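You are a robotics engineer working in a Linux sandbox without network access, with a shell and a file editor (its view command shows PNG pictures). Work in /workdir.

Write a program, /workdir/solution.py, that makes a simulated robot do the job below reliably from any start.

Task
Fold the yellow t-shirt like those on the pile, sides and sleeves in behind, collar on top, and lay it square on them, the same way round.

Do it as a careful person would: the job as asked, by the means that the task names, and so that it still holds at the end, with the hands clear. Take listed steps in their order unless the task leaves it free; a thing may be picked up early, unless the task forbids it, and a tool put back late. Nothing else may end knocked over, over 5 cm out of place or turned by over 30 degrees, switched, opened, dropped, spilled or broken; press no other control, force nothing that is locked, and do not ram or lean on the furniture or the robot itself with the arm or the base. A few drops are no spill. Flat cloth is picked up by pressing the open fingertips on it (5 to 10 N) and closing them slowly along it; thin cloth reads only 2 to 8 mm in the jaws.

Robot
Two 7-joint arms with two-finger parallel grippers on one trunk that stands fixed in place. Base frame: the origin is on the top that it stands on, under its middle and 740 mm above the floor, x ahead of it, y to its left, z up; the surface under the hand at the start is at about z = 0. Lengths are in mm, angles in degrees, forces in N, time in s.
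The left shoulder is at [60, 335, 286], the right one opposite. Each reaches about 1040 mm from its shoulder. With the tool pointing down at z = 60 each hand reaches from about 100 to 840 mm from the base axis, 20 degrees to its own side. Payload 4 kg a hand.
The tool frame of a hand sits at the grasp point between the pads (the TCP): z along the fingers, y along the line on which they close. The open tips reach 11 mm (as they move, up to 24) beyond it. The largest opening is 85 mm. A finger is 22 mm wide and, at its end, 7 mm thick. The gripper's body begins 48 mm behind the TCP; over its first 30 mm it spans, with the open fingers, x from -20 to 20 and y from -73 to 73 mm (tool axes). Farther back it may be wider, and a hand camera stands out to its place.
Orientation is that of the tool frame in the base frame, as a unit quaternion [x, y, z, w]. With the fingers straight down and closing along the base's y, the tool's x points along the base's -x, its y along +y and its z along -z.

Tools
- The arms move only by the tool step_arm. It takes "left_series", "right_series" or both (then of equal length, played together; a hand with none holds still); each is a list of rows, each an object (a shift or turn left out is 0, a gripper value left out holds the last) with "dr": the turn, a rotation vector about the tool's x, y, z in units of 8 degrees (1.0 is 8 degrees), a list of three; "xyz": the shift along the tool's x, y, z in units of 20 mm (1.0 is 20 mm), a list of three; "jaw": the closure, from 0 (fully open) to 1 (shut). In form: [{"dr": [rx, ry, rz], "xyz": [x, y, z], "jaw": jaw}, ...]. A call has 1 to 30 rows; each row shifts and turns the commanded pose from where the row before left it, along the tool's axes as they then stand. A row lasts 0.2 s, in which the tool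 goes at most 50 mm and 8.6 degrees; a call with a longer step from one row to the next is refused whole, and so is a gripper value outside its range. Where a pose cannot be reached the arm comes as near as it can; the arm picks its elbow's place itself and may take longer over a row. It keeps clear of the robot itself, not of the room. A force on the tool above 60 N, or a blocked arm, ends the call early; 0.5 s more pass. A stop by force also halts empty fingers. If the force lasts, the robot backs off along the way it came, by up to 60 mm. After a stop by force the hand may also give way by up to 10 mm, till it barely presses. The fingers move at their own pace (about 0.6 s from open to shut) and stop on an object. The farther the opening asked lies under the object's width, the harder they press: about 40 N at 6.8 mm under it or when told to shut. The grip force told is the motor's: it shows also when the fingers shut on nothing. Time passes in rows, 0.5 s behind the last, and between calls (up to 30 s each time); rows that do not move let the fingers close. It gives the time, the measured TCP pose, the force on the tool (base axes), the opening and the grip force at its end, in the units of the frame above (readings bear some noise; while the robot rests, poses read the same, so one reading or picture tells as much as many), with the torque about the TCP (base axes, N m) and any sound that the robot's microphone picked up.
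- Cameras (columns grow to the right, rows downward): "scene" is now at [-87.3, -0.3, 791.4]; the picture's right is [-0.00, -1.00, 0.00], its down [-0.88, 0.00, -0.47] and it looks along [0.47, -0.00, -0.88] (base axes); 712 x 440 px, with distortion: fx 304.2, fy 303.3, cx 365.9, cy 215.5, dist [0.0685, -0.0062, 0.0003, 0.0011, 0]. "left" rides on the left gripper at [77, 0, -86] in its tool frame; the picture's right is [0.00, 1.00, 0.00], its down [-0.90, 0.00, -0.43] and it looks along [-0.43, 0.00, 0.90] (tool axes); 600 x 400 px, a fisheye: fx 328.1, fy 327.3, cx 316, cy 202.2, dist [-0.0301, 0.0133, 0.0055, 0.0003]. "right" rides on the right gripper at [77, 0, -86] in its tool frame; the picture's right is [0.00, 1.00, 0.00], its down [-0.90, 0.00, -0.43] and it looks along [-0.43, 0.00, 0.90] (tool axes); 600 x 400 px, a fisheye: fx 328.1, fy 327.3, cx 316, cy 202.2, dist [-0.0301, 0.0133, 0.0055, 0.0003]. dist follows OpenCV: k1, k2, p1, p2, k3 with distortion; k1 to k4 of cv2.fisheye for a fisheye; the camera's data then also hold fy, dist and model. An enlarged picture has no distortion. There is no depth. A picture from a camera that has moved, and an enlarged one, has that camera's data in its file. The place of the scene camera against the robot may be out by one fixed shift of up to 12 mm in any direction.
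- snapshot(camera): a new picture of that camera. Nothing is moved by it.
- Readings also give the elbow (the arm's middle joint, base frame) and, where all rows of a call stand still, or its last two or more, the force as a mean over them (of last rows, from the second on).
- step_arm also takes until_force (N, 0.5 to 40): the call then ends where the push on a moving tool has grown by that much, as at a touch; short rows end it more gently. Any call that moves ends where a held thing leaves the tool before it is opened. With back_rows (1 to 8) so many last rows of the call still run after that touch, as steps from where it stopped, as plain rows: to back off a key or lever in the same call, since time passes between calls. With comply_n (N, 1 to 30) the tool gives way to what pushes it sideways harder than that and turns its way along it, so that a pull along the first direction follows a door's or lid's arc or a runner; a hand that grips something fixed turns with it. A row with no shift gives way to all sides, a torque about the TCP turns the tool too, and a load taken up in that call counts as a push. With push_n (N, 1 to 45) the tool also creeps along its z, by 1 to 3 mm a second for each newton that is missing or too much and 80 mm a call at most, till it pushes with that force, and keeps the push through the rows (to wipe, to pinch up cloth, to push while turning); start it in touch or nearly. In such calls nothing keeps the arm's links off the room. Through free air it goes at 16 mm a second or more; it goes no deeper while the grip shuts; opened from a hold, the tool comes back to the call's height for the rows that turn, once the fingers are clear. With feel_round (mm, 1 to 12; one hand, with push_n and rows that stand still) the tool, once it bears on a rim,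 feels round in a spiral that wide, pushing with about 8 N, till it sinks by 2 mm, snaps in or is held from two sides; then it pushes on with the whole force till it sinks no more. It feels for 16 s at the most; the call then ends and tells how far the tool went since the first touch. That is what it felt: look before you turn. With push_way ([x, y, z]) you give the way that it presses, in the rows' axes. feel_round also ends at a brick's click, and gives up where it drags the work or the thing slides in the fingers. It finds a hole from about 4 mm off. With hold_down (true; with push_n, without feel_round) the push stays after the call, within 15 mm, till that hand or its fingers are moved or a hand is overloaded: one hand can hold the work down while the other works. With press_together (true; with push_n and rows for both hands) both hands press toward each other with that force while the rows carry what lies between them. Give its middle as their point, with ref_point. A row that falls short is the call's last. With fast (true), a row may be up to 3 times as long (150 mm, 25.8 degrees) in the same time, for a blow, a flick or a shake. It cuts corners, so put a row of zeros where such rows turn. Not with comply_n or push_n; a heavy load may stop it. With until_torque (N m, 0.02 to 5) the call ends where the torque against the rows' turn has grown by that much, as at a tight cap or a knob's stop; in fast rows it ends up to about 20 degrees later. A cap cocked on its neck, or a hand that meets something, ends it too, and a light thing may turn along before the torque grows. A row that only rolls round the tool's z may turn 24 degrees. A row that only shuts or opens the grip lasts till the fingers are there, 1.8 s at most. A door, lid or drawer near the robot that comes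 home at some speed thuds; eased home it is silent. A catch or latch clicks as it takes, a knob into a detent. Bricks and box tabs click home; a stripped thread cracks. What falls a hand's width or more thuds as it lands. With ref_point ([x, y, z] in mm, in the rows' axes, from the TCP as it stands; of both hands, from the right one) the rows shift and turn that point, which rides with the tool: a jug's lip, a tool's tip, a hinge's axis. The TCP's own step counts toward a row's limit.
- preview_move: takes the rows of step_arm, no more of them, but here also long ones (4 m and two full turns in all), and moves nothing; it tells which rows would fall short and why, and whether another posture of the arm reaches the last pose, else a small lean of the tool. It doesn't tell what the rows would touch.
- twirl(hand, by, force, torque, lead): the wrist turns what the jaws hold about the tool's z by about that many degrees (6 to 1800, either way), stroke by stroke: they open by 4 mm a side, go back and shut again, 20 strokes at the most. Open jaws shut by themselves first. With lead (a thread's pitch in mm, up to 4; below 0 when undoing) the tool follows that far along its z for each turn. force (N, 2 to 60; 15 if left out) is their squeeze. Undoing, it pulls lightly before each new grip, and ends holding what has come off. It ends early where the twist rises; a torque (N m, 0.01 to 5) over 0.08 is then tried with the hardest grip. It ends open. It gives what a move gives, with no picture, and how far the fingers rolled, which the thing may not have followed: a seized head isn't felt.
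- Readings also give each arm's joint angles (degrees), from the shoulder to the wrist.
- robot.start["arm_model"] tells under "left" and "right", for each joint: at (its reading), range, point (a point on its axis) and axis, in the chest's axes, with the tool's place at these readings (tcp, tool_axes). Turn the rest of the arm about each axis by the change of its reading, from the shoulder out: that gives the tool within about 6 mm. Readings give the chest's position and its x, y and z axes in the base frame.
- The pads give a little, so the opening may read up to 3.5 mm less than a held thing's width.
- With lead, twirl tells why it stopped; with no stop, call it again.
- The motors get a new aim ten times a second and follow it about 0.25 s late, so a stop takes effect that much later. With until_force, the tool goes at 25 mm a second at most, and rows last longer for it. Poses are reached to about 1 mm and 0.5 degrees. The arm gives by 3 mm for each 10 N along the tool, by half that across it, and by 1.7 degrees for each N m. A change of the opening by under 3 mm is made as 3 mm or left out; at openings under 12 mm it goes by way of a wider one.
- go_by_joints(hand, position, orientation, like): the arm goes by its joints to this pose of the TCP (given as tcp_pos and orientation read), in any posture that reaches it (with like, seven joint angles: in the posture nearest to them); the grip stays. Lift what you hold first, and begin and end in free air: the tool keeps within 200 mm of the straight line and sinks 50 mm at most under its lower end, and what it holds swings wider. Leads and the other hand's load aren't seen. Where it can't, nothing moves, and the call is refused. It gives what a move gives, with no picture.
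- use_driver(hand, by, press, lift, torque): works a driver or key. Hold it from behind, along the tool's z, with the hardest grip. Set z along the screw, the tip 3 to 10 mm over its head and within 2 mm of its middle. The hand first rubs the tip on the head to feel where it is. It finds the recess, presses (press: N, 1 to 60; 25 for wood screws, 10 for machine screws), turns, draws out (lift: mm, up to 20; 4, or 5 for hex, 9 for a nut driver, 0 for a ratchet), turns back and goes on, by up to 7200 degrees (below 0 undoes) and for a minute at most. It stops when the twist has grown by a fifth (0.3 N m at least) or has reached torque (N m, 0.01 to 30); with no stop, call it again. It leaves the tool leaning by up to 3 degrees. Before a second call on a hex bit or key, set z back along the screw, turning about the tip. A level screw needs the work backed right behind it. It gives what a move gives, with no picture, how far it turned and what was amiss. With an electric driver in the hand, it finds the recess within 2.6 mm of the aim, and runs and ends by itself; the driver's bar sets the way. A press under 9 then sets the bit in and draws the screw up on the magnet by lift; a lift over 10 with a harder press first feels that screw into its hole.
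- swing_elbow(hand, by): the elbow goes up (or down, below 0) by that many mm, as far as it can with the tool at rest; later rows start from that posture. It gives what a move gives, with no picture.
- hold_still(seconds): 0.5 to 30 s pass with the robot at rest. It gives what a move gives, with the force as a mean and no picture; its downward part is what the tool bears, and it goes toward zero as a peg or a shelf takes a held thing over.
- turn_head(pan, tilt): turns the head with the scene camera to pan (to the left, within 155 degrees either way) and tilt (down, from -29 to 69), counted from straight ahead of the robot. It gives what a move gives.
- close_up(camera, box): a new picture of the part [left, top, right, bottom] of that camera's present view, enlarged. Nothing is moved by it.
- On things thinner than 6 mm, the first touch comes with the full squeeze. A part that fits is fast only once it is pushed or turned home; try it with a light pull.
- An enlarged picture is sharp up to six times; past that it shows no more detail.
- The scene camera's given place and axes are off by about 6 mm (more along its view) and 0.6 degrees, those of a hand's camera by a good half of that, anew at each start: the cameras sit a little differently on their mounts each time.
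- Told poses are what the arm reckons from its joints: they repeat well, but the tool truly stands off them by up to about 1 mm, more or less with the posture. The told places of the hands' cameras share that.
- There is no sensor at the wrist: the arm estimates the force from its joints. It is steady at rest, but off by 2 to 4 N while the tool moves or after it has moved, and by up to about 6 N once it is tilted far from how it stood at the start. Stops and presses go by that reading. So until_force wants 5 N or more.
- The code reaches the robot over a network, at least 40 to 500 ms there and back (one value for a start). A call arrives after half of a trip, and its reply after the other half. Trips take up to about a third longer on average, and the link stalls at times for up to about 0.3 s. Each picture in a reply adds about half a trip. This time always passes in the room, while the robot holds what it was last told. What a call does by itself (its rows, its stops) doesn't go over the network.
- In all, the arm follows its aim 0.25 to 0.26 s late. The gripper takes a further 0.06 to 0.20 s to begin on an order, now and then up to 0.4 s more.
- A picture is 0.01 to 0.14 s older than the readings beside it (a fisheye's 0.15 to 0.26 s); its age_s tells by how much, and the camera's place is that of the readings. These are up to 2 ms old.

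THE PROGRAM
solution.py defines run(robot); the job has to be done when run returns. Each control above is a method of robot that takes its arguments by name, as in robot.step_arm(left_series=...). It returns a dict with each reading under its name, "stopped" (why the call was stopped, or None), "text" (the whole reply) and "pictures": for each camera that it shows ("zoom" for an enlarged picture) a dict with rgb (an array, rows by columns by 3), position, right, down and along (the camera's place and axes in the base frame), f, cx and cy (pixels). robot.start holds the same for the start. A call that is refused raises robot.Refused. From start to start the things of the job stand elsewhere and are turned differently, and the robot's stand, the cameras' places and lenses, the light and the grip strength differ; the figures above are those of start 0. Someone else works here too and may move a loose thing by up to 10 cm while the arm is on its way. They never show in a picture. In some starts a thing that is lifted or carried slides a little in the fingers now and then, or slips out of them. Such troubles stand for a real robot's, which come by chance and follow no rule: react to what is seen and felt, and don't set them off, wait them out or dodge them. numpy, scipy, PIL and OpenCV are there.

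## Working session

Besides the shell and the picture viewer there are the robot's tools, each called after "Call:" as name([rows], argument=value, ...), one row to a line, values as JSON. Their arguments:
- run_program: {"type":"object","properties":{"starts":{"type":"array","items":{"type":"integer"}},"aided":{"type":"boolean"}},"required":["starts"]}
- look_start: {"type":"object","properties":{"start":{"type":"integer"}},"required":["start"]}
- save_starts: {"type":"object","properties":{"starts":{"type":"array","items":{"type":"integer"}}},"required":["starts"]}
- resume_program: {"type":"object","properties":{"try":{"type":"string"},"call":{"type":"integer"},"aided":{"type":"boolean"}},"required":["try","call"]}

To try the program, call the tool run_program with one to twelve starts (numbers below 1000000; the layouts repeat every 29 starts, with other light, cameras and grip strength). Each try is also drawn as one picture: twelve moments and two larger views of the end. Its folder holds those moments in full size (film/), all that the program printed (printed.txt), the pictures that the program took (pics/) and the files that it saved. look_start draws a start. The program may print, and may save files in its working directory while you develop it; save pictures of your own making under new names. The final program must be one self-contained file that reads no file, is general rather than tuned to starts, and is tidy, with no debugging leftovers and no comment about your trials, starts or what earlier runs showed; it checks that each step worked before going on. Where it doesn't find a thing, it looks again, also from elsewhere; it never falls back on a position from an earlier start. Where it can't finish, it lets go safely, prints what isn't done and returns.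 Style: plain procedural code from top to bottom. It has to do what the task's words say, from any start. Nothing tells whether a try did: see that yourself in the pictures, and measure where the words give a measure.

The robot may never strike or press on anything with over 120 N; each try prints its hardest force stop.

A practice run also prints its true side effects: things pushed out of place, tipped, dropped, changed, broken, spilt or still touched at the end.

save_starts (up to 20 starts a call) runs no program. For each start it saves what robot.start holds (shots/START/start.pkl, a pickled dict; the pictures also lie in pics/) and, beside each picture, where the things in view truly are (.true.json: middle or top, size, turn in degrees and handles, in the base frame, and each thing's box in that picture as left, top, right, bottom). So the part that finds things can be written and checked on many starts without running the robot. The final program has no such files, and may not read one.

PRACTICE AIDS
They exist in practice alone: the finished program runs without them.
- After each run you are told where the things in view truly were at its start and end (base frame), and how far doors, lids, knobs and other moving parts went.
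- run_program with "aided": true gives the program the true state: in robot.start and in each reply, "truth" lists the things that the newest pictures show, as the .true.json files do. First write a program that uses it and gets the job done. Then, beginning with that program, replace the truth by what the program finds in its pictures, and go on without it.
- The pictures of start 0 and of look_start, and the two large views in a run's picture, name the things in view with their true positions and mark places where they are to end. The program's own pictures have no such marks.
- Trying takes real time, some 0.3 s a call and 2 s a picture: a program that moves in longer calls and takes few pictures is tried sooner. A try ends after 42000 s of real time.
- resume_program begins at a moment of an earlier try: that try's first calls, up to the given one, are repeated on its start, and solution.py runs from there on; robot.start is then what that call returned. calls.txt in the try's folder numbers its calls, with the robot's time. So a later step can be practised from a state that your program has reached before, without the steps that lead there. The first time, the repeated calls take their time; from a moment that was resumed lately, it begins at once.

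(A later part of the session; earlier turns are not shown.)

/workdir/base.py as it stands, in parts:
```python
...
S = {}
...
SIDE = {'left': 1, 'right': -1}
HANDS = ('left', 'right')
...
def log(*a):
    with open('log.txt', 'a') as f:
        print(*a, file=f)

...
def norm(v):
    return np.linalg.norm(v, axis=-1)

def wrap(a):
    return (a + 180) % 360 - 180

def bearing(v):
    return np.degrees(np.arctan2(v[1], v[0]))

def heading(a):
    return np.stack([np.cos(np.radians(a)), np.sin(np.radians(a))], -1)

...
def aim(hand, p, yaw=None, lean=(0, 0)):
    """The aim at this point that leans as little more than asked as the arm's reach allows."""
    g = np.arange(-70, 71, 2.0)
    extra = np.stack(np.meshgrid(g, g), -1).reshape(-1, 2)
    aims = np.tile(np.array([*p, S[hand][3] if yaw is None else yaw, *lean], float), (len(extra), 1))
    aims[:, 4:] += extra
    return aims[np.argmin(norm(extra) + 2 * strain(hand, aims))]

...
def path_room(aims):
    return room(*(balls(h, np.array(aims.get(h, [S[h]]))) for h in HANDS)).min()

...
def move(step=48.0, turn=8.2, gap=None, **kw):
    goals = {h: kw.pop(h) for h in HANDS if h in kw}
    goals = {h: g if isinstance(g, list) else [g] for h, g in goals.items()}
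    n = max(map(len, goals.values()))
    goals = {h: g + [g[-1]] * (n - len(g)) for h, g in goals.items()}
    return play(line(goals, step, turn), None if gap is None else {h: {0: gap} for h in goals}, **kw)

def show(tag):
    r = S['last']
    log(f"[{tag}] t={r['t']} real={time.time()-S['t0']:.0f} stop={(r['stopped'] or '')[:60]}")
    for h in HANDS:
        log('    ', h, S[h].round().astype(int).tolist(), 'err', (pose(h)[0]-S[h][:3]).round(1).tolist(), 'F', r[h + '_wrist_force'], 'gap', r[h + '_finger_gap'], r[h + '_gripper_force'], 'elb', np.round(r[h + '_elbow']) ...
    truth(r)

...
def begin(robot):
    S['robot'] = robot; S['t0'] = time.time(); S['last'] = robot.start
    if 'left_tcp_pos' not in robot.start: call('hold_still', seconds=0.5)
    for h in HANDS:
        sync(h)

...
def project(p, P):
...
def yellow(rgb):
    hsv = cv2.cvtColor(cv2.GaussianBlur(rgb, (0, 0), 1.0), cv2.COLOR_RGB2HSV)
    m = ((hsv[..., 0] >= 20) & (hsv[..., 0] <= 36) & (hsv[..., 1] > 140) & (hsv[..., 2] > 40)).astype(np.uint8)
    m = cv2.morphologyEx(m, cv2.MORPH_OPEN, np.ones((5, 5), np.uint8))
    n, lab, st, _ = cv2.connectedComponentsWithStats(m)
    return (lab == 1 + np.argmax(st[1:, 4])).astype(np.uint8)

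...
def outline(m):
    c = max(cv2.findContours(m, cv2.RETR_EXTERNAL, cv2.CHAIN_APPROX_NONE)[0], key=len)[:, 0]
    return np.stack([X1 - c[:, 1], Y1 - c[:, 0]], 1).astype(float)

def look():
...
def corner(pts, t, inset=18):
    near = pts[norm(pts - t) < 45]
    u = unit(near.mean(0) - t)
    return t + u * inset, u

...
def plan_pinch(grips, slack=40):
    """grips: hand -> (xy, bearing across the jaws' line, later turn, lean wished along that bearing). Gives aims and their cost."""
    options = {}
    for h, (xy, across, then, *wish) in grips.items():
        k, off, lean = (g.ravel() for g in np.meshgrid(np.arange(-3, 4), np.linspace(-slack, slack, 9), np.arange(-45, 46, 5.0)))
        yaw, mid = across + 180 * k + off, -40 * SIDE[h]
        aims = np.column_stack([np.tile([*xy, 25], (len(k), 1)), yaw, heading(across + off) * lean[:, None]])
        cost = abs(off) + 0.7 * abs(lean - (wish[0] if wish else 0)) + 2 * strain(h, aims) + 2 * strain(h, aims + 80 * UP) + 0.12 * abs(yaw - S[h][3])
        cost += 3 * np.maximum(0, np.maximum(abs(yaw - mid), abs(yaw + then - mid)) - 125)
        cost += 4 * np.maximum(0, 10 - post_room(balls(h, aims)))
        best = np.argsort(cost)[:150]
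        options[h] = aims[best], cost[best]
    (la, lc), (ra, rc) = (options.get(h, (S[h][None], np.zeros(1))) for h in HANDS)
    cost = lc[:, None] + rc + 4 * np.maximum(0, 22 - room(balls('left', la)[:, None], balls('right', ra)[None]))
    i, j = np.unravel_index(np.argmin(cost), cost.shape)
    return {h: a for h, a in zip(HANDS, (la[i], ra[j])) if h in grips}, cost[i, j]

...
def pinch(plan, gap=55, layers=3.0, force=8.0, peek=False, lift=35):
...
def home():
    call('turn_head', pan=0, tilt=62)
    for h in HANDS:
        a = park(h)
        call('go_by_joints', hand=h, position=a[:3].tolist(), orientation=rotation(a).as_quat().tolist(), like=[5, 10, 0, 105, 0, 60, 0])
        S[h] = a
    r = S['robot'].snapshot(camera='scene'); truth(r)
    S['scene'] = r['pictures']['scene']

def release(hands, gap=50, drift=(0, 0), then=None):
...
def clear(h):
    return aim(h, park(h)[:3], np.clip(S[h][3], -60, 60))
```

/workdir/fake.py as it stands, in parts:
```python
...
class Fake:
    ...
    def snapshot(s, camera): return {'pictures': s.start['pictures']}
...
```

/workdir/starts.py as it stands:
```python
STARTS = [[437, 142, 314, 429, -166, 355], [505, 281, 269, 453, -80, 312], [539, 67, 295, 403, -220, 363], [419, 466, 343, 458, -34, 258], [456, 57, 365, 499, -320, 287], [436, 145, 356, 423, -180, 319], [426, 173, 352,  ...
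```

View /workdir/v/a.jpg

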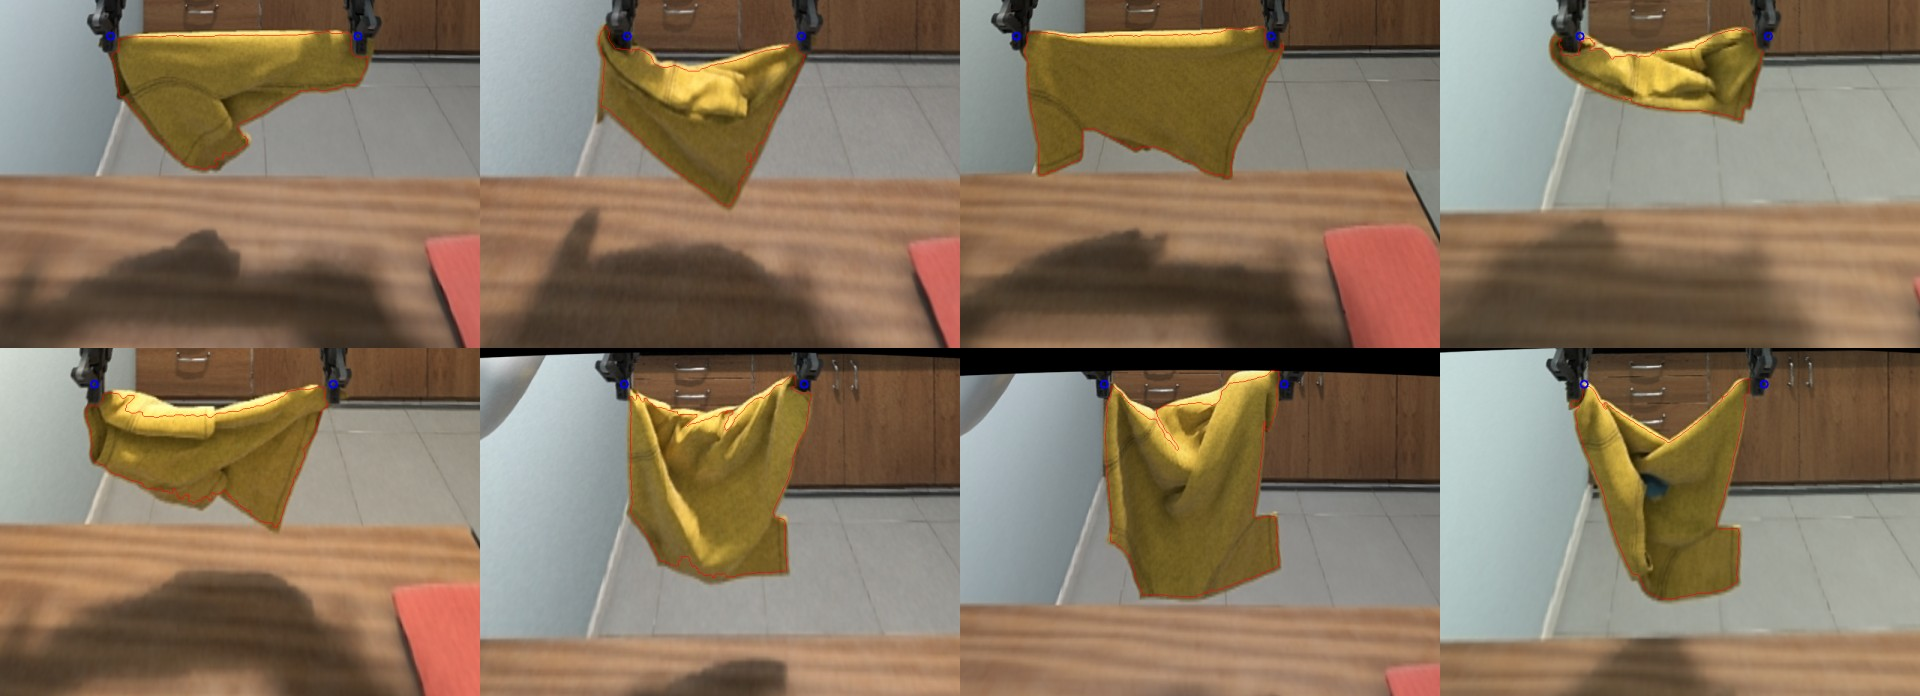

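```bash
cd /workdir; python - <<'E'
s=open('base.py').read()
s=s.replace("""    m = ((hsv[..., 0] >= 20) & (hsv[..., 0] <= 36) & (hsv[..., 1] > 140) & (hsv[..., 2] > 40)).astype(np.uint8)
""","""    hue, sat, val = (hsv[..., k].astype(int) for k in range(3))
    m = ((hue >= 20) & (hue <= 36) & (sat > np.where((val > 225) & (hue > 22), 80, 140)) & (val > 40)).astype(np.uint8)
""")
s=s.replace("pan=0, tilt=62","pan=0, tilt=52")
s=s.replace("""        cost += 4 * np.maximum(0, 10 - post_room""","""        cost += 0.25 * np.maximum(0, SIDE[h] * (yaw + then)) + 4 * np.maximum(0, 10 - post_room""")
open('base.py','w').write(s)
E
cat > exp.py <<'E'

def hanging():
    """Sag of the top edge between the hands, and whether the print faces the robot."""
    p = S['robot'].snapshot(camera='scene')['pictures']['scene']
    L, R = S['left'], S['right']
    Z, Y = np.meshgrid(np.arange(L[2] + 40, 0, -2.), np.arange(L[1] + 120, R[1] - 120, -2.), indexing='ij')
    uv = project(p, np.stack([Y * 0 + L[0], Y, Z], -1)).astype(np.float32)
    m = yellow(cv2.remap(p['rgb'], uv[..., 0], uv[..., 1], cv2.INTER_LINEAR))[:, 85:-85]
    return 2.0 * np.argmax(m, axis=0).max() - 40

def spread(yaws, D, yc, xe, z=480, gauge=False):
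    L, R = S['left'], S['right']
    mid, d0, b0 = (L[:2] + R[:2]) / 2, norm(L[:2] - R[:2]), bearing(L[:2] - R[:2])
    b0 = 90 + wrap(b0 - 90)
    edge = S['edge']
    def at(h, x, z, k=1.0):
        m = mid + (np.array([x, yc]) - mid) * k
        return aim(h, [*(m + SIDE[h] * heading(b0 + (90 - b0) * k) * (d0 + (D - d0) * k) / 2), z], S[h][3] + (yaws[h] - S[h][3]) * k)
    move(**{h: [at(h, 470, 130, 0), at(h, 470, 130 + (z - 130) * .45, .33), at(h, 470, 130 + (z - 130) * .8, .67), at(h, 470, z)] for h in HANDS})
    show('lifted')
    at = lambda h, x, z, k=0: aim(h, [x, yc + SIDE[h] * D / 2, z], yaws[h] + k * 35 * SIDE[h])
    for _ in range(5):
        sag = hanging()
        log('sag', sag, 'D', round(D))
        if sag < 22 or not gauge or D > 470: break
        D += min(60, 1.2 * (sag - 12))
        move(**{h: at(h, 470, z) for h in HANDS})
        show('wider')
    move(**{h: [at(h, edge + 70, z - 20), at(h, edge + 50, 150), at(h, edge - 80, 75, .3), at(h, xe + 50, 48, 1), at(h, xe, 38, 1)] for h in HANDS})
    show('laid')
    release(HANDS, drift=(-10, 0), then={h: clear(h) for h in HANDS})
    show('clear')

def plan_hold(a, b):
    rot = wrap(90 - bearing(a[0] - b[0]))
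    thens = {h: rot + wrap(-90 * SIDE[h] - bearing(k[1]) - rot) for h, k in zip(HANDS, (a, b))}
    plan, cost = plan_pinch({h: (k[0], bearing(k[1]), thens[h]) for h, k in zip(HANDS, (a, b))})
    return plan, {h: plan[h][3] + thens[h] for h in HANDS}, cost + 0.3 * abs(rot) + 4 * max(0, abs(rot) - 125)

def run(robot):
    begin(robot)
    n = which(robot)
    home()
    show('home')
    pts = look()
    px, py = S['tpile']['centre'][:2]
    S['edge'] = px + 215
    yc = max(10, py + 95 + 270)
    hull = cv2.convexHull(pts.astype(np.float32))[:, 0].astype(float)
    d = norm(hull[:, None] - hull)
    ends = sorted(hull[list(np.unravel_index(np.argmax(d), d.shape))], key=lambda q: -q[1])
    a, b = (corner(pts, t, 16) for t in ends)
    plan, yaws, cost = plan_hold(a, b)
    log('first', a, b, plan, cost)
    if not pinch(plan, gap=50, peek=True, lift=12): log('MISSED')
    spread(yaws, norm(a[0] - b[0]) + 25, yc, S['edge'] - 370, gauge=True)
    pts = look()
    edge = outline(S['mask'])
    K = np.array(S['truth']['own_corners'])[:, :2]
    out = [norm(edge - k).min() for k in K]
    log('exposure', np.round(out))
    spots = []
    for k in K:
        near = edge[norm(edge - k) < norm(edge - k).min() + 35]
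        fill = [np.sum(norm(pts - q) < 30) + 12 * norm(q - k) for q in near[::2]]
        spots.append(corner(pts, near[::2][np.argmin(fill)], 16))
    best = None
    for a, b in ((0, 3), (2, 1), (1, 0)):
        plan, yaws, cost = plan_hold(spots[a], spots[b])
        cost += 8 * sum(max(0, out[k] - 25) for k in (a, b)) + 150 * ((a, b) == (1, 0)) + 30 * sum(max(0, spots[k][0][0] - S['edge'] + 15) for k in (a, b))
        cost += 300 * sum(np.sort(norm(K - K[k]))[1] < 45 for k in (a, b))
        log('pair', a, b, round(cost))
        if best is None or cost < best[0]:
            best = cost, (a, b), plan, yaws
    cost, (a, b), plan, yaws = best
    log('chosen', a, b, plan, yaws)
    if cost > 500 or path_room({h: [plan[h]] for h in HANDS}) < 5:
        log('no room'); return
    if not pinch(plan, gap=50, peek=True, lift=12): log('MISSED')
    spread(yaws, 295 if (a, b) == (1, 0) else 305, yc, S['edge'] - 370)
    look()

def which(robot):
    p = np.array(robot.start['left_tcp_pos'] + robot.start['right_tcp_pos'])
    return int(np.argmin(norm(np.array(STARTS) - p)))
E
cat base.py exp.py starts.py > solution.py
for n in 0 1 2 3 4 5 7 9 12 15 18 22; do rm -f log.txt; python fake.py $n "runs/008_start$n/pics/007_zoom.png"; echo "== $n"; grep -E "TIGHT|STRAIN|off" log.txt | cut -c1-200; grep -A2 -m1 pressed log.txt | tail -2 | cut -c1-48 | tr '\n' ' '; echo; done; rm log.txt
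```

```text
== 0
     left [249, 74, 21, -67, 0, 0] err [0.0, 0.0      right [340, -141, 21, 107, 0, 0] err [0.0,  
== 1
     left [112, 82, 23, -19, -14, 5] err [0.0, 0      right [283, -79, 21, 129, 0, 0] err [0.0, 0 
== 2
     left [112, 3, 23, -34, -12, 8] err [0.0, 0.      right [275, -142, 22, 134, -3, 4] err [0.0, 
== 3
     left [234, 250, 24, -59, -10, 17] err [0.0,      right [304, 23, 21, 99, 0, 0] err [0.0, 0.0 
== 4
  STRAIN right [ 4. 14. 15.  9.  0.  0.  0.  0.  0.  0.  0.  0.  0.  0.  0.  0.  0.  0.]
     left [114, -2, 24, -52, -12, 16] err [0.0,       right [246, -199, 24, 120, -20, 35] err [0. 
== 5
     left [184, 107, 22, -63, -2, 4] err [0.0, 0      right [223, -138, 22, 93, 0, -5] err [0.0,  
== 7
     left [233, 239, 23, -38, -12, 9] err [0.0,       right [354, 27, 21, 110, 0, 0] err [0.0, 0. 
== 9
     left [151, 205, 24, -56, -14, 21] err [0.0,      right [219, -16, 22, 100, -1, 5] err [-0.0, 
== 12
     left [110, 126, 23, -30, -13, 7] err [0.0,       right [284, -4, 23, 138, -7, 7] err [0.0, 0 
== 15
     left [314, 96, 21, -65, 0, 0] err [0.0, 0.0      right [333, -141, 21, 88, 0, 0] err [0.0, 0 
== 18
     left [134, 109, 23, -59, -8, 13] err [-0.0,      right [193, -126, 22, 98, 1, -5] err [0.0,  
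== 22
     left [233, 200, 23, -62, -5, 9] err [0.0, 0      right [272, -37, 21, 92, 0, 0] err [0.0, 0. 
Traceback (most recent call last):
  File "/workdir/fake.py", line 39, in <module>
    solution.run(Fake(int(sys.argv[1]), sorted(glob.glob(sys.argv[2])) if len(sys.argv) > 2 else None))
    ~~~~~~~~~~~~^^^^^^^^^^^^^^^^^^^^^^^^^^^^^^^^^^^^^^^^^^^^^^^^^^^^^^^^^^^^^^^^^^^^^^^^^^^^^^^^^^^^^^^
  File "/workdir/solution.py", line 359, in run
    spread(yaws, norm(a[0] - b[0]) + 25, yc, S['edge'] - 370, gauge=True)
    ~~~~~~^^^^^^^^^^^^^^^^^^^^^^^^^^^^^^^^^^^^^^^^^^^^^^^^^^^^^^^^^^^^^^^
  File "/workdir/solution.py", line 326, in spread
    sag = hanging()
  File "/workdir/solution.py", line 311, in hanging
    m = yellow(cv2.remap(p['rgb'], uv[..., 0], uv[..., 1], cv2.INTER_LINEAR))[:, 85:-85]
        ~~~~~~^^^^^^^^^^^^^^^^^^^^^^^^^^^^^^^^^^^^^^^^^^^^^^^^^^^^^^^^^^^^^^^
  File "/workdir/solution.py", line 200, in yellow
    return (lab == 1 + np.argmax(st[1:, 4])).astype(np.uint8)
                       ~~~~~~~~~^^^^^^^^^^^
    return _wrapfunc(a, 'argmax', axis=axis, out=out, **kwds)
    return bound(*args, **kwds)
ValueError: attempt to get argmax of an empty sequence
Traceback (most recent call last):
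  File "/workdir/fake.py", line 39, in <module>
    solution.run(Fake(int(sys.argv[1]), sorted(glob.glob(sys.argv[2])) if len(sys.argv) > 2 else None))
    ~~~~~~~~~~~~^^^^^^^^^^^^^^^^^^^^^^^^^^^^^^^^^^^^^^^^^^^^^^^^^^^^^^^^^^^^^^^^^^^^^^^^^^^^^^^^^^^^^^^
  File "/workdir/solution.py", line 359, in run
    spread(yaws, norm(a[0] - b[0]) + 25, yc, S['edge'] - 370, gauge=True)
    ~~~~~~^^^^^^^^^^^^^^^^^^^^^^^^^^^^^^^^^^^^^^^^^^^^^^^^^^^^^^^^^^^^^^^
  File "/workdir/solution.py", line 326, in spread
    sag = hanging()
  File "/workdir/solution.py", line 311, in hanging
    m = yellow(cv2.remap(p['rgb'], uv[..., 0], uv[..., 1], cv2.INTER_LINEAR))[:, 85:-85]
        ~~~~~~^^^^^^^^^^^^^^^^^^^^^^^^^^^^^^^^^^^^^^^^^^^^^^^^^^^^^^^^^^^^^^^
  File "/workdir/solution.py", line 200, in yellow
    return (lab == 1 + np.argmax(st[1:, 4])).astype(np.uint8)
                       ~~~~~~~~~^^^^^^^^^^^
ValueError: attempt to get argmax of an empty sequence
Traceback (most recent call last):
  File "/workdir/fake.py", line 39, in <module>
    solution.run(Fake(int(sys.argv[1]), sorted(glob.glob(sys.argv[2])) if len(sys.argv) > 2 else None))
    ~~~~~~~~~~~~^^^^^^^^^^^^^^^^^^^^^^^^^^^^^^^^^^^^^^^^^^^^^^^^^^^^^^^^^^^^^^^^^^^^^^^^^^^^^^^^^^^^^^^
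  File "/workdir/solution.py", line 359, in run
    spread(yaws, norm(a[0] - b[0]) + 25, yc, S['edge'] - 370, gauge=True)
    ~~~~~~^^^^^^^^^^^^^^^^^^^^^^^^^^^^^^^^^^^^^^^^^^^^^^^^^^^^^^^^^^^^^^^
  File "/workdir/solution.py", line 326, in spread
    sag = hanging()
  File "/workdir/solution.py", line 311, in hanging
    m = yellow(cv2.remap(p['rgb'], uv[..., 0], uv[..., 1], cv2.INTER_LINEAR))[:, 85:-85]
        ~~~~~~^^^^^^^^^^^^^^^^^^^^^^^^^^^^^^^^^^^^^^^^^^^^^^^^^^^^^^^^^^^^^^^
  File "/workdir/solution.py", line 200, in yellow
    return (lab == 1 + np.argmax(st[1:, 4])).astype(np.uint8)
                       ~~~~~~~~~^^^^^^^^^^^
ValueError: attempt to get argmax of an empty sequence
Traceback (most recent call last):
  File "/workdir/fake.py", line 39, in <module>
    solution.run(Fake(int(sys.argv[1]), sorted(glob.glob(sys.argv[2])) if len(sys.argv) > 2 else None))
    ~~~~~~~~~~~~^^^^^^^^^^^^^^^^^^^^^^^^^^^^^^^^^^^^^^^^^^^^^^^^^^^^^^^^^^^^^^^^^^^^^^^^^^^^^^^^^^^^^^^
  File "/workdir/solution.py", line 359, in run
    spread(yaws, norm(a[0] - b[0]) + 25, yc, S['edge'] - 370, gauge=True)
    ~~~~~~^^^^^^^^^^^^^^^^^^^^^^^^^^^^^^^^^^^^^^^^^^^^^^^^^^^^^^^^^^^^^^^
  File "/workdir/solution.py", line 326, in spread
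    sag = hanging()
  File "/workdir/solution.py", line 311, in hanging
    m = yellow(cv2.remap(p['rgb'], uv[..., 0], uv[..., 1], cv2.INTER_LINEAR))[:, 85:-85]
        ~~~~~~^^^^^^^^^^^^^^^^^^^^^^^^^^^^^^^^^^^^^^^^^^^^^^^^^^^^^^^^^^^^^^^
  File "/workdir/solution.py", line 200, in yellow
    return (lab == 1 + np.argmax(st[1:, 4])).astype(np.uint8)
                       ~~~~~~~~~^^^^^^^^^^^
ValueError: attempt to get argmax of an empty sequence
Traceback (most recent call last):
  File "/workdir/fake.py", line 39, in <module>
    solution.run(Fake(int(sys.argv[1]), sorted(glob.glob(sys.argv[2])) if len(sys.argv) > 2 else None))
    ~~~~~~~~~~~~^^^^^^^^^^^^^^^^^^^^^^^^^^^^^^^^^^^^^^^^^^^^^^^^^^^^^^^^^^^^^^^^^^^^^^^^^^^^^^^^^^^^^^^
  File "/workdir/solution.py", line 359, in run
    spread(yaws, norm(a[0] - b[0]) + 25, yc, S['edge'] - 370, gauge=True)
    ~~~~~~^^^^^^^^^^^^^^^^^^^^^^^^^^^^^^^^^^^^^^^^^^^^^^^^^^^^^^^^^^^^^^^
  File "/workdir/solution.py", line 326, in spread
    sag = hanging()
  File "/workdir/solution.py", line 311, in hanging
    m = yellow(cv2.remap(p['rgb'], uv[..., 0], uv[..., 1], cv2.INTER_LINEAR))[:, 85:-85]
        ~~~~~~^^^^^^^^^^^^^^^^^^^^^^^^^^^^^^^^^^^^^^^^^^^^^^^^^^^^^^^^^^^^^^^
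  File "/workdir/solution.py", line 200, in yellow
    return (lab == 1 + np.argmax(st[1:, 4])).astype(np.uint8)
                       ~~~~~~~~~^^^^^^^^^^^
ValueError: attempt to get argmax of an empty sequence
Traceback (most recent call last):
  File "/workdir/fake.py", line 39, in <module>
    solution.run(Fake(int(sys.argv[1]), sorted(glob.glob(sys.argv[2])) if len(sys.argv) > 2 else None))
    ~~~~~~~~~~~~^^^^^^^^^^^^^^^^^^^^^^^^^^^^^^^^^^^^^^^^^^^^^^^^^^^^^^^^^^^^^^^^^^^^^^^^^^^^^^^^^^^^^^^
  File "/workdir/solution.py", line 359, in run
    spread(yaws, norm(a[0] - b[0]) + 25, yc, S['edge'] - 370, gauge=True)
    ~~~~~~^^^^^^^^^^^^^^^^^^^^^^^^^^^^^^^^^^^^^^^^^^^^^^^^^^^^^^^^^^^^^^^
  File "/workdir/solution.py", line 326, in spread
    sag = hanging()
  File "/workdir/solution.py", line 311, in hanging
    m = yellow(cv2.remap(p['rgb'], uv[..., 0], uv[..., 1], cv2.INTER_LINEAR))[:, 85:-85]
        ~~~~~~^^^^^^^^^^^^^^^^^^^^^^^^^^^^^^^^^^^^^^^^^^^^^^^^^^^^^^^^^^^^^^^
  File "/workdir/solution.py", line 200, in yellow
    return (lab == 1 + np.argmax(st[1:, 4])).astype(np.uint8)
                       ~~~~~~~~~^^^^^^^^^^^
ValueError: attempt to get argmax of an empty sequence
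Traceback (most recent call last):
  File "/workdir/fake.py", line 39, in <module>
    solution.run(Fake(int(sys.argv[1]), sorted(glob.glob(sys.argv[2])) if len(sys.argv) > 2 else None))
    ~~~~~~~~~~~~^^^^^^^^^^^^^^^^^^^^^^^^^^^^^^^^^^^^^^^^^^^^^^^^^^^^^^^^^^^^^^^^^^^^^^^^^^^^^^^^^^^^^^^
  File "/workdir/solution.py", line 359, in run
    spread(yaws, norm(a[0] - b[0]) + 25, yc, S['edge'] - 370, gauge=True)
    ~~~~~~^^^^^^^^^^^^^^^^^^^^^^^^^^^^^^^^^^^^^^^^^^^^^^^^^^^^^^^^^^^^^^^
  File "/workdir/solution.py", line 326, in spread
    sag = hanging()
  File "/workdir/solution.py", line 311, in hanging
    m = yellow(cv2.remap(p['rgb'], uv[..., 0], uv[..., 1], cv2.INTER_LINEAR))[:, 85:-85]
        ~~~~~~^^^^^^^^^^^^^^^^^^^^^^^^^^^^^^^^^^^^^^^^^^^^^^^^^^^^^^^^^^^^^^^
  File "/workdir/solution.py", line 200, in yellow
    return (lab == 1 + np.argmax(st[1:, 4])).astype(np.uint8)
                       ~~~~~~~~~^^^^^^^^^^^
ValueError: attempt to get argmax of an empty sequence
Traceback (most recent call last):
  File "/workdir/fake.py", line 39, in <module>
    solution.run(Fake(int(sys.argv[1]), sorted(glob.glob(sys.argv[2])) if len(sys.argv) > 2 else None))
    ~~~~~~~~~~~~^^^^^^^^^^^^^^^^^^^^^^^^^^^^^^^^^^^^^^^^^^^^^^^^^^^^^^^^^^^^^^^^^^^^^^^^^^^^^^^^^^^^^^^
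  File "/workdir/solution.py", line 359, in run
    spread(yaws, norm(a[0] - b[0]) + 25, yc, S['edge'] - 370, gauge=True)
    ~~~~~~^^^^^^^^^^^^^^^^^^^^^^^^^^^^^^^^^^^^^^^^^^^^^^^^^^^^^^^^^^^^^^^
  File "/workdir/solution.py", line 326, in spread
    sag = hanging()
  File "/workdir/solution.py", line 311, in hanging
    m = yellow(cv2.remap(p['rgb'], uv[..., 0], uv[..., 1], cv2.INTER_LINEAR))[:, 85:-85]
        ~~~~~~^^^^^^^^^^^^^^^^^^^^^^^^^^^^^^^^^^^^^^^^^^^^^^^^^^^^^^^^^^^^^^^
  File "/workdir/solution.py", line 200, in yellow
    return (lab == 1 + np.argmax(st[1:, 4])).astype(np.uint8)
                       ~~~~~~~~~^^^^^^^^^^^
ValueError: attempt to get argmax of an empty sequence
Traceback (most recent call last):
  File "/workdir/fake.py", line 39, in <module>
    solution.run(Fake(int(sys.argv[1]), sorted(glob.glob(sys.argv[2])) if len(sys.argv) > 2 else None))
    ~~~~~~~~~~~~^^^^^^^^^^^^^^^^^^^^^^^^^^^^^^^^^^^^^^^^^^^^^^^^^^^^^^^^^^^^^^^^^^^^^^^^^^^^^^^^^^^^^^^
  File "/workdir/solution.py", line 359, in run
    spread(yaws, norm(a[0] - b[0]) + 25, yc, S['edge'] - 370, gauge=True)
    ~~~~~~^^^^^^^^^^^^^^^^^^^^^^^^^^^^^^^^^^^^^^^^^^^^^^^^^^^^^^^^^^^^^^^
  File "/workdir/solution.py", line 326, in spread
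    sag = hanging()
  File "/workdir/solution.py", line 311, in hanging
    m = yellow(cv2.remap(p['rgb'], uv[..., 0], uv[..., 1], cv2.INTER_LINEAR))[:, 85:-85]
        ~~~~~~^^^^^^^^^^^^^^^^^^^^^^^^^^^^^^^^^^^^^^^^^^^^^^^^^^^^^^^^^^^^^^^
  File "/workdir/solution.py", line 200, in yellow
    return (lab == 1 + np.argmax(st[1:, 4])).astype(np.uint8)
                       ~~~~~~~~~^^^^^^^^^^^
ValueError: attempt to get argmax of an empty sequence
Traceback (most recent call last):
  File "/workdir/fake.py", line 39, in <module>
    solution.run(Fake(int(sys.argv[1]), sorted(glob.glob(sys.argv[2])) if len(sys.argv) > 2 else None))
    ~~~~~~~~~~~~^^^^^^^^^^^^^^^^^^^^^^^^^^^^^^^^^^^^^^^^^^^^^^^^^^^^^^^^^^^^^^^^^^^^^^^^^^^^^^^^^^^^^^^
  File "/workdir/solution.py", line 359, in run
    spread(yaws, norm(a[0] - b[0]) + 25, yc, S['edge'] - 370, gauge=True)
    ~~~~~~^^^^^^^^^^^^^^^^^^^^^^^^^^^^^^^^^^^^^^^^^^^^^^^^^^^^^^^^^^^^^^^
  File "/workdir/solution.py", line 326, in spread
    sag = hanging()
  File "/workdir/solution.py", line 311, in hanging
    m = yellow(cv2.remap(p['rgb'], uv[..., 0], uv[..., 1], cv2.INTER_LINEAR))[:, 85:-85]
        ~~~~~~^^^^^^^^^^^^^^^^^^^^^^^^^^^^^^^^^^^^^^^^^^^^^^^^^^^^^^^^^^^^^^^
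  File "/workdir/solution.py", line 200, in yellow
    return (lab == 1 + np.argmax(st[1:, 4])).astype(np.uint8)
                       ~~~~~~~~~^^^^^^^^^^^
ValueError: attempt to get argmax of an empty sequence
Traceback (most recent call last):
  File "/workdir/fake.py", line 39, in <module>
    solution.run(Fake(int(sys.argv[1]), sorted(glob.glob(sys.argv[2])) if len(sys.argv) > 2 else None))
    ~~~~~~~~~~~~^^^^^^^^^^^^^^^^^^^^^^^^^^^^^^^^^^^^^^^^^^^^^^^^^^^^^^^^^^^^^^^^^^^^^^^^^^^^^^^^^^^^^^^
  File "/workdir/solution.py", line 359, in run
    spread(yaws, norm(a[0] - b[0]) + 25, yc, S['edge'] - 370, gauge=True)
    ~~~~~~^^^^^^^^^^^^^^^^^^^^^^^^^^^^^^^^^^^^^^^^^^^^^^^^^^^^^^^^^^^^^^^
  File "/workdir/solution.py", line 326, in spread
    sag = hanging()
  File "/workdir/solution.py", line 311, in hanging
    m = yellow(cv2.remap(p['rgb'], uv[..., 0], uv[..., 1], cv2.INTER_LINEAR))[:, 85:-85]
        ~~~~~~^^^^^^^^^^^^^^^^^^^^^^^^^^^^^^^^^^^^^^^^^^^^^^^^^^^^^^^^^^^^^^^
  File "/workdir/solution.py", line 200, in yellow
    return (lab == 1 + np.argmax(st[1:, 4])).astype(np.uint8)
                       ~~~~~~~~~^^^^^^^^^^^
ValueError: attempt to get argmax of an empty sequence
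Traceback (most recent call last):
  File "/workdir/fake.py", line 39, in <module>
    solution.run(Fake(int(sys.argv[1]), sorted(glob.glob(sys.argv[2])) if len(sys.argv) > 2 else None))
    ~~~~~~~~~~~~^^^^^^^^^^^^^^^^^^^^^^^^^^^^^^^^^^^^^^^^^^^^^^^^^^^^^^^^^^^^^^^^^^^^^^^^^^^^^^^^^^^^^^^
  File "/workdir/solution.py", line 359, in run
    spread(yaws, norm(a[0] - b[0]) + 25, yc, S['edge'] - 370, gauge=True)
    ~~~~~~^^^^^^^^^^^^^^^^^^^^^^^^^^^^^^^^^^^^^^^^^^^^^^^^^^^^^^^^^^^^^^^
  File "/workdir/solution.py", line 326, in spread
    sag = hanging()
  File "/workdir/solution.py", line 311, in hanging
    m = yellow(cv2.remap(p['rgb'], uv[..., 0], uv[..., 1], cv2.INTER_LINEAR))[:, 85:-85]
        ~~~~~~^^^^^^^^^^^^^^^^^^^^^^^^^^^^^^^^^^^^^^^^^^^^^^^^^^^^^^^^^^^^^^^
  File "/workdir/solution.py", line 200, in yellow
    return (lab == 1 + np.argmax(st[1:, 4])).astype(np.uint8)
                       ~~~~~~~~~^^^^^^^^^^^
ValueError: attempt to get argmax of an empty sequence
```

```bash
cd /workdir; python - <<'E'
s=open('base.py').read()
s=s.replace("return (lab == 1 + np.argmax(st[1:, 4])).astype(np.uint8)","return (lab == 1 + np.argmax(st[1:, 4])).astype(np.uint8) if n > 1 else m")
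s=s.replace("0.7 * abs(lean - (wish[0] if wish else 0))","0.5 * abs(lean - (wish[0] if wish else 0)) + 0.025 * (lean - (wish[0] if wish else 0)) ** 2")
s=s.replace("275 - d","266 - d")
open('base.py','w').write(s)
E
cat base.py exp.py starts.py > solution.py
for n in 0 2 3 4 9 12 18; do rm -f log.txt; python fake.py $n "runs/008_start$n/pics/007_zoom.png" 2>&1 | tail -2; echo "== $n"; grep -E "TIGHT|STRAIN|off" log.txt | cut -c1-200; grep -A2 -m1 pressed log.txt | tail -2 | cut -c1-48 | tr '\n' ' '; echo; done; rm log.txt
```

```text
== 0
     left [249, 74, 21, -67, 0, 0] err [0.0, 0.0      right [340, -141, 21, 107, 0, 0] err [0.0,  
== 2
     left [112, 3, 23, -34, -12, 8] err [0.0, 0.      right [275, -142, 22, 134, -3, 4] err [0.0, 
== 3
     left [233, 251, 23, -59, -8, 13] err [0.0,       right [304, 23, 21, 99, 0, 0] err [0.0, 0.0 
== 4
     left [114, -2, 24, -52, -12, 16] err [0.0,       right [245, -195, 24, 130, -16, 19] err [0. 
== 9
     left [150, 206, 24, -56, -11, 17] err [0.0,      right [220, -20, 21, 100, 0, 0] err [-0.0,  
== 12
  TIGHT -12
  TIGHT -81
     left [110, 126, 23, -30, -13, 7] err [0.0,       right [284, -4, 23, 138, -7, 7] err [0.0, 0 
== 18
     left [134, 109, 23, -59, -8, 13] err [-0.0,      right [193, -126, 22, 98, 1, -5] err [0.0,  
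```

Call:
run_program(starts=[0,1,2,3,4,5,7,9,12,15,18,22], aided=true)

```text
start 0: the program ran to its end; ended at 67 s after 25 calls; force stops 0; side effects: none; picture: runs/009_start0/film.png
truly, at the start (base frame, mm): yellow t-shirt middle [316.0, -20.0, 26.0], its own corners (two of the hem, then the upper outer ends) [[299.0, -13.0, 1.0], [329.0, -72.0, 1.0], [348.0, -110.0, 5.0], [255.0, 57.0, 1.0]], the middle of its top edge [309.0, -135.0, 1.0], 24% lying open; folded red t-shirt middle [345.0, -381.0, 31.0], turned 91.0 degrees; folded teal t-shirt middle [335.0, -385.0, 10.0], turned 89.0 degrees
truly, at the end (base frame, mm): yellow t-shirt middle [360.0, -18.0, 5.0], its own corners (two of the hem, then the upper outer ends) [[173.0, 178.0, 5.0], [467.0, 220.0, 12.0], [579.0, -75.0, -49.0], [192.0, -121.0, 1.0]], the middle of its top edge [406.0, -174.0, 2.0], 83% lying open; folded red t-shirt middle [345.0, -381.0, 31.0], turned 91.0 degrees; folded teal t-shirt middle [335.0, -385.0, 10.0], turned 89.0 degrees

start 1: the program ran to its end; ended at 69 s after 27 calls; force stops 0; side effects: none; picture: runs/009_start1/film.png
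truly, at the start (base frame, mm): yellow t-shirt middle [212.0, 24.0, 26.0], its own corners (two of the hem, then the upper outer ends) [[193.0, 25.0, 1.0], [243.0, -19.0, 1.0], [275.0, -47.0, 5.0], [127.0, 74.0, 1.0]], the middle of its top edge [248.0, -85.0, 1.0], 24% lying open; folded red t-shirt middle [345.0, -331.0, 31.0], turned 91.0 degrees; folded teal t-shirt middle [335.0, -335.0, 10.0], turned 89.0 degrees
truly, at the end (base frame, mm): yellow t-shirt middle [358.0, 3.0, 4.0], its own corners (two of the hem, then the upper outer ends) [[165.0, 194.0, 7.0], [465.0, 244.0, 12.0], [588.0, -63.0, -45.0], [179.0, -88.0, 1.0]], the middle of its top edge [409.0, -153.0, 2.0], 85% lying open; folded red t-shirt middle [345.0, -331.0, 31.0], turned 91.0 degrees; folded teal t-shirt middle [335.0, -335.0, 10.0], turned 89.0 degrees

start 2: the program ran to its end; ended at 66 s after 25 calls; force stops 0; side effects: none; picture: runs/009_start2/film.png
truly, at the start (base frame, mm): yellow t-shirt middle [198.0, -53.0, 26.0], its own corners (two of the hem, then the upper outer ends) [[179.0, -55.0, 1.0], [234.0, -93.0, 1.0], [269.0, -116.0, 5.0], [107.0, -15.0, 1.0]], the middle of its top edge [247.0, -158.0, 1.0], 24% lying open; folded red t-shirt middle [295.0, -431.0, 31.0], turned 91.0 degrees; folded teal t-shirt middle [285.0, -435.0, 10.0], turned 89.0 degrees
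truly, at the end (base frame, mm): yellow t-shirt middle [315.0, -16.0, 5.0], its own corners (two of the hem, then the upper outer ends) [[119.0, 164.0, 9.0], [418.0, 215.0, 11.0], [537.0, -88.0, -47.0], [150.0, -124.0, 8.0]], the middle of its top edge [385.0, -110.0, 20.0], 75% lying open; folded red t-shirt middle [295.0, -431.0, 31.0], turned 91.0 degrees; folded teal t-shirt middle [285.0, -435.0, 10.0], turned 89.0 degrees

start 3: the program ran to its end; ended at 71 s after 27 calls; force stops 0; side effects: none; picture: runs/009_start3/film.png
truly, at the start (base frame, mm): yellow t-shirt middle [279.0, 152.0, 26.0], its own corners (two of the hem, then the upper outer ends) [[263.0, 162.0, 1.0], [285.0, 99.0, 1.0], [300.0, 60.0, 5.0], [228.0, 237.0, 1.0]], the middle of its top edge [258.0, 39.0, 1.0], 24% lying open; folded red t-shirt middle [345.0, -281.0, 31.0], turned 91.0 degrees; folded teal t-shirt middle [335.0, -285.0, 10.0], turned 89.0 degrees
truly, at the end (base frame, mm): yellow t-shirt middle [362.0, 48.0, 3.0], its own corners (two of the hem, then the upper outer ends) [[161.0, 233.0, 10.0], [465.0, 297.0, 8.0], [583.0, -14.0, -56.0], [176.0, -55.0, 1.0]], the middle of its top edge [419.0, -101.0, 2.0], 88% lying open; folded red t-shirt middle [345.0, -281.0, 31.0], turned 91.0 degrees; folded teal t-shirt middle [335.0, -285.0, 10.0], turned 89.0 degrees

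start 4: the program ran to its end; ended at 72 s after 27 calls; force stops 0; side effects: none; picture: runs/009_start4/film.png
truly, at the start (base frame, mm): yellow t-shirt middle [191.0, -75.0, 26.0], its own corners (two of the hem, then the upper outer ends) [[172.0, -71.0, 1.0], [214.0, -123.0, 1.0], [241.0, -156.0, 5.0], [115.0, -12.0, 1.0]], the middle of its top edge [207.0, -189.0, 1.0], 24% lying open; folded red t-shirt middle [295.0, -431.0, 31.0], turned 91.0 degrees; folded teal t-shirt middle [285.0, -435.0, 10.0], turned 89.0 degrees
truly, at the end (base frame, mm): yellow t-shirt middle [305.0, -6.0, 7.0], its own corners (two of the hem, then the upper outer ends) [[121.0, 190.0, 14.0], [422.0, 158.0, 1.0], [540.0, -90.0, -30.0], [132.0, -75.0, 19.0]], the middle of its top edge [369.0, -131.0, 7.0], 70% lying open; folded red t-shirt middle [295.0, -431.0, 31.0], turned 91.0 degrees; folded teal t-shirt middle [285.0, -435.0, 10.0], turned 89.0 degrees

start 5: the program ran to its end; ended at 80 s after 27 calls; force stops 0; side effects: none; picture: runs/009_start5/film.png
truly, at the start (base frame, mm): yellow t-shirt middle [238.0, -9.0, 26.0], its own corners (two of the hem, then the upper outer ends) [[223.0, 3.0, 1.0], [236.0, -63.0, 1.0], [244.0, -104.0, 5.0], [200.0, 82.0, 1.0]], the middle of its top edge [199.0, -118.0, 1.0], 23% lying open; folded red t-shirt middle [345.0, -381.0, 31.0], turned 91.0 degrees; folded teal t-shirt middle [335.0, -385.0, 10.0], turned 89.0 degrees
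truly, at the end (base frame, mm): yellow t-shirt middle [377.0, -8.0, 2.0], its own corners (two of the hem, then the upper outer ends) [[167.0, 166.0, 4.0], [472.0, 222.0, 1.0], [587.0, -58.0, -71.0], [189.0, -121.0, 1.0]], the middle of its top edge [433.0, -161.0, 2.0], 86% lying open; folded red t-shirt middle [345.0, -381.0, 31.0], turned 91.0 degrees; folded teal t-shirt middle [335.0, -385.0, 10.0], turned 89.0 degrees

start 7: the program ran to its end; ended at 82 s after 27 calls; force stops 0; side effects: none; picture: runs/009_start7/film.png
truly, at the start (base frame, mm): yellow t-shirt middle [305.0, 137.0, 26.0], its own corners (two of the hem, then the upper outer ends) [[287.0, 143.0, 1.0], [322.0, 86.0, 1.0], [344.0, 51.0, 5.0], [237.0, 209.0, 1.0]], the middle of its top edge [307.0, 22.0, 1.0], 24% lying open; folded red t-shirt middle [345.0, -281.0, 31.0], turned 91.0 degrees; folded teal t-shirt middle [335.0, -285.0, 10.0], turned 89.0 degrees
truly, at the end (base frame, mm): yellow t-shirt middle [378.0, 39.0, 2.0], its own corners (two of the hem, then the upper outer ends) [[181.0, 234.0, 4.0], [494.0, 280.0, 12.0], [584.0, -34.0, -69.0], [179.0, -60.0, 8.0]], the middle of its top edge [403.0, -149.0, 2.0], 88% lying open; folded red t-shirt middle [345.0, -281.0, 31.0], turned 91.0 degrees; folded teal t-shirt middle [335.0, -285.0, 10.0], turned 89.0 degrees

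start 9: the program ran to its end; ended at 88 s after 25 calls; force stops 0; side effects: none; picture: runs/009_start9/film.png
truly, at the start (base frame, mm): yellow t-shirt middle [211.0, 107.0, 26.0], its own corners (two of the hem, then the upper outer ends) [[195.0, 117.0, 1.0], [217.0, 54.0, 1.0], [232.0, 15.0, 5.0], [160.0, 192.0, 1.0]], the middle of its top edge [190.0, -6.0, 1.0], 24% lying open; folded red t-shirt middle [295.0, -331.0, 31.0], turned 91.0 degrees; folded teal t-shirt middle [285.0, -335.0, 10.0], turned 89.0 degrees
truly, at the end (base frame, mm): yellow t-shirt middle [305.0, 11.0, 5.0], its own corners (two of the hem, then the upper outer ends) [[114.0, 204.0, 10.0], [405.0, 248.0, 5.0], [538.0, -58.0, -40.0], [153.0, -84.0, 2.0]], the middle of its top edge [349.0, -146.0, 2.0], 85% lying open; folded red t-shirt middle [295.0, -331.0, 31.0], turned 91.0 degrees; folded teal t-shirt middle [285.0, -335.0, 10.0], turned 89.0 degrees

start 12: the program ran to its end; ended at 76 s after 27 calls; force stops 0; side effects: none; picture: runs/009_start12/film.png
truly, at the start (base frame, mm): yellow t-shirt middle [207.0, 59.0, 26.0], its own corners (two of the hem, then the upper outer ends) [[188.0, 59.0, 1.0], [239.0, 16.0, 1.0], [271.0, -11.0, 5.0], [121.0, 107.0, 1.0]], the middle of its top edge [245.0, -50.0, 1.0], 24% lying open; folded red t-shirt middle [295.0, -331.0, 31.0], turned 91.0 degrees; folded teal t-shirt middle [285.0, -335.0, 10.0], turned 89.0 degrees
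truly, at the end (base frame, mm): yellow t-shirt middle [317.0, -7.0, 4.0], its own corners (two of the hem, then the upper outer ends) [[124.0, 187.0, 14.0], [425.0, 231.0, 12.0], [534.0, -75.0, -54.0], [132.0, -84.0, 1.0]], the middle of its top edge [354.0, -189.0, 2.0], 86% lying open; folded red t-shirt middle [295.0, -331.0, 31.0], turned 91.0 degrees; folded teal t-shirt middle [285.0, -335.0, 10.0], turned 89.0 degrees

start 15: the program ran to its end; ended at 81 s after 25 calls; force stops 0; side effects: none; picture: runs/009_start15/film.png
truly, at the start (base frame, mm): yellow t-shirt middle [355.0, -18.0, 26.0], its own corners (two of the hem, then the upper outer ends) [[341.0, -5.0, 1.0], [349.0, -72.0, 1.0], [355.0, -113.0, 5.0], [324.0, 75.0, 1.0]], the middle of its top edge [309.0, -124.0, 1.0], 24% lying open; folded red t-shirt middle [345.0, -381.0, 31.0], turned 91.0 degrees; folded teal t-shirt middle [335.0, -385.0, 10.0], turned 89.0 degrees
truly, at the end (base frame, mm): yellow t-shirt middle [371.0, -10.0, 3.0], its own corners (two of the hem, then the upper outer ends) [[168.0, 170.0, 14.0], [473.0, 235.0, 12.0], [585.0, -69.0, -63.0], [205.0, -131.0, 1.0]], the middle of its top edge [419.0, -169.0, 2.0], 87% lying open; folded red t-shirt middle [345.0, -381.0, 31.0], turned 91.0 degrees; folded teal t-shirt middle [335.0, -385.0, 10.0], turned 89.0 degrees

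start 18: the program ran to its end; ended at 65 s after 27 calls; force stops 0; side effects: none; picture: runs/009_start18/film.png
truly, at the start (base frame, mm): yellow t-shirt middle [189.0, 5.0, 26.0], its own corners (two of the hem, then the upper outer ends) [[173.0, 16.0, 1.0], [192.0, -48.0, 1.0], [205.0, -88.0, 5.0], [143.0, 93.0, 1.0]], the middle of its top edge [161.0, -106.0, 1.0], 24% lying open; folded red t-shirt middle [295.0, -431.0, 31.0], turned 91.0 degrees; folded teal t-shirt middle [285.0, -435.0, 10.0], turned 89.0 degrees
truly, at the end (base frame, mm): yellow t-shirt middle [309.0, -11.0, 4.0], its own corners (two of the hem, then the upper outer ends) [[115.0, 178.0, 12.0], [412.0, 235.0, 9.0], [536.0, -72.0, -49.0], [145.0, -126.0, 1.0]], the middle of its top edge [359.0, -169.0, 2.0], 86% lying open; folded red t-shirt middle [295.0, -431.0, 31.0], turned 91.0 degrees; folded teal t-shirt middle [285.0, -435.0, 10.0], turned 89.0 degrees

start 22: the program ran to its end; ended at 71 s after 27 calls; force stops 0; side effects: none; picture: runs/009_start22/film.png
truly, at the start (base frame, mm): yellow t-shirt middle [273.0, 94.0, 26.0], its own corners (two of the hem, then the upper outer ends) [[258.0, 106.0, 1.0], [271.0, 40.0, 1.0], [279.0, -1.0, 5.0], [236.0, 185.0, 1.0]], the middle of its top edge [234.0, -15.0, 1.0], 24% lying open; folded red t-shirt middle [345.0, -281.0, 31.0], turned 91.0 degrees; folded teal t-shirt middle [335.0, -285.0, 10.0], turned 89.0 degrees
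truly, at the end (base frame, mm): yellow t-shirt middle [352.0, 61.0, 4.0], its own corners (two of the hem, then the upper outer ends) [[161.0, 254.0, 13.0], [452.0, 303.0, 11.0], [587.0, -4.0, -40.0], [176.0, -30.0, 1.0]], the middle of its top edge [403.0, -96.0, 2.0], 84% lying open; folded red t-shirt middle [345.0, -281.0, 31.0], turned 91.0 degrees; folded teal t-shirt middle [335.0, -285.0, 10.0], turned 89.0 degrees
```

```bash
cd /workdir; for n in 0 1 2 3 4 5 7 9 12 15 18 22; do echo "== $n $(grep -E '^\[' runs/009_start$n/log.txt | tail -1) $(grep -E '^sag' runs/009_start$n/log.txt | tr '\n' ' ') $(grep chosen runs/009_start$n/log.txt | cut -c1-11)"; grep -E "TIGHT|off|MISSED|no room" runs/009_start$n/log.txt | cut -c1-170; done; python mont.py 3 640 '009_*:zoomT:1'; cp v/a.jpg v/b.jpg; python mont.py 3 640 '009_*:zoomT:2'
```

```text
== 0 [clear] t=67.2 real=2255 stop= sag 18.0 D 258 sag 22.0 D 305  chosen 0 3 
== 1 [clear] t=69.0 real=2191 stop= sag 32.0 D 258 sag 2.0 D 282 sag 20.0 D 305  chosen 0 3 
== 2 [clear] t=65.8 real=2110 stop= sag 16.0 D 249 sag 14.0 D 305  chosen 0 3 
== 3 [clear] t=70.7 real=2193 stop= sag 38.0 D 263 sag 6.0 D 294 sag 16.0 D 305  chosen 0 3 
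== 4 [clear] t=71.9 real=2230 stop= sag 42.0 D 258 sag 0.0 D 294 sag 20.0 D 305  chosen 0 3 
== 5 [clear] t=80.1 real=2351 stop= sag 22.0 D 264 sag 4.0 D 276 sag 32.0 D 305  chosen 0 3 
== 7 [clear] t=80.8 real=2322 stop= sag 28.0 D 268 sag 10.0 D 287 sag 38.0 D 305  chosen 0 3 
== 9 [clear] t=87.3 real=2508 stop= sag 4.0 D 262 sag 26.0 D 305  chosen 0 3 
== 12 [clear] t=76.1 real=2262 stop= sag 46.0 D 254 sag -2.0 D 294 sag 18.0 D 305  chosen 0 3 
== 15 [clear] t=80.2 real=2263 stop= sag 10.0 D 264 sag 28.0 D 305  chosen 0 3 
== 18 [clear] t=64.9 real=2125 stop= sag 30.0 D 262 sag 0.0 D 284 sag 20.0 D 305  chosen 0 3 
== 22 [clear] t=70.8 real=2338 stop= sag 28.0 D 263 sag 10.0 D 282 sag 22.0 D 305  chosen 0 3 
12
12
```

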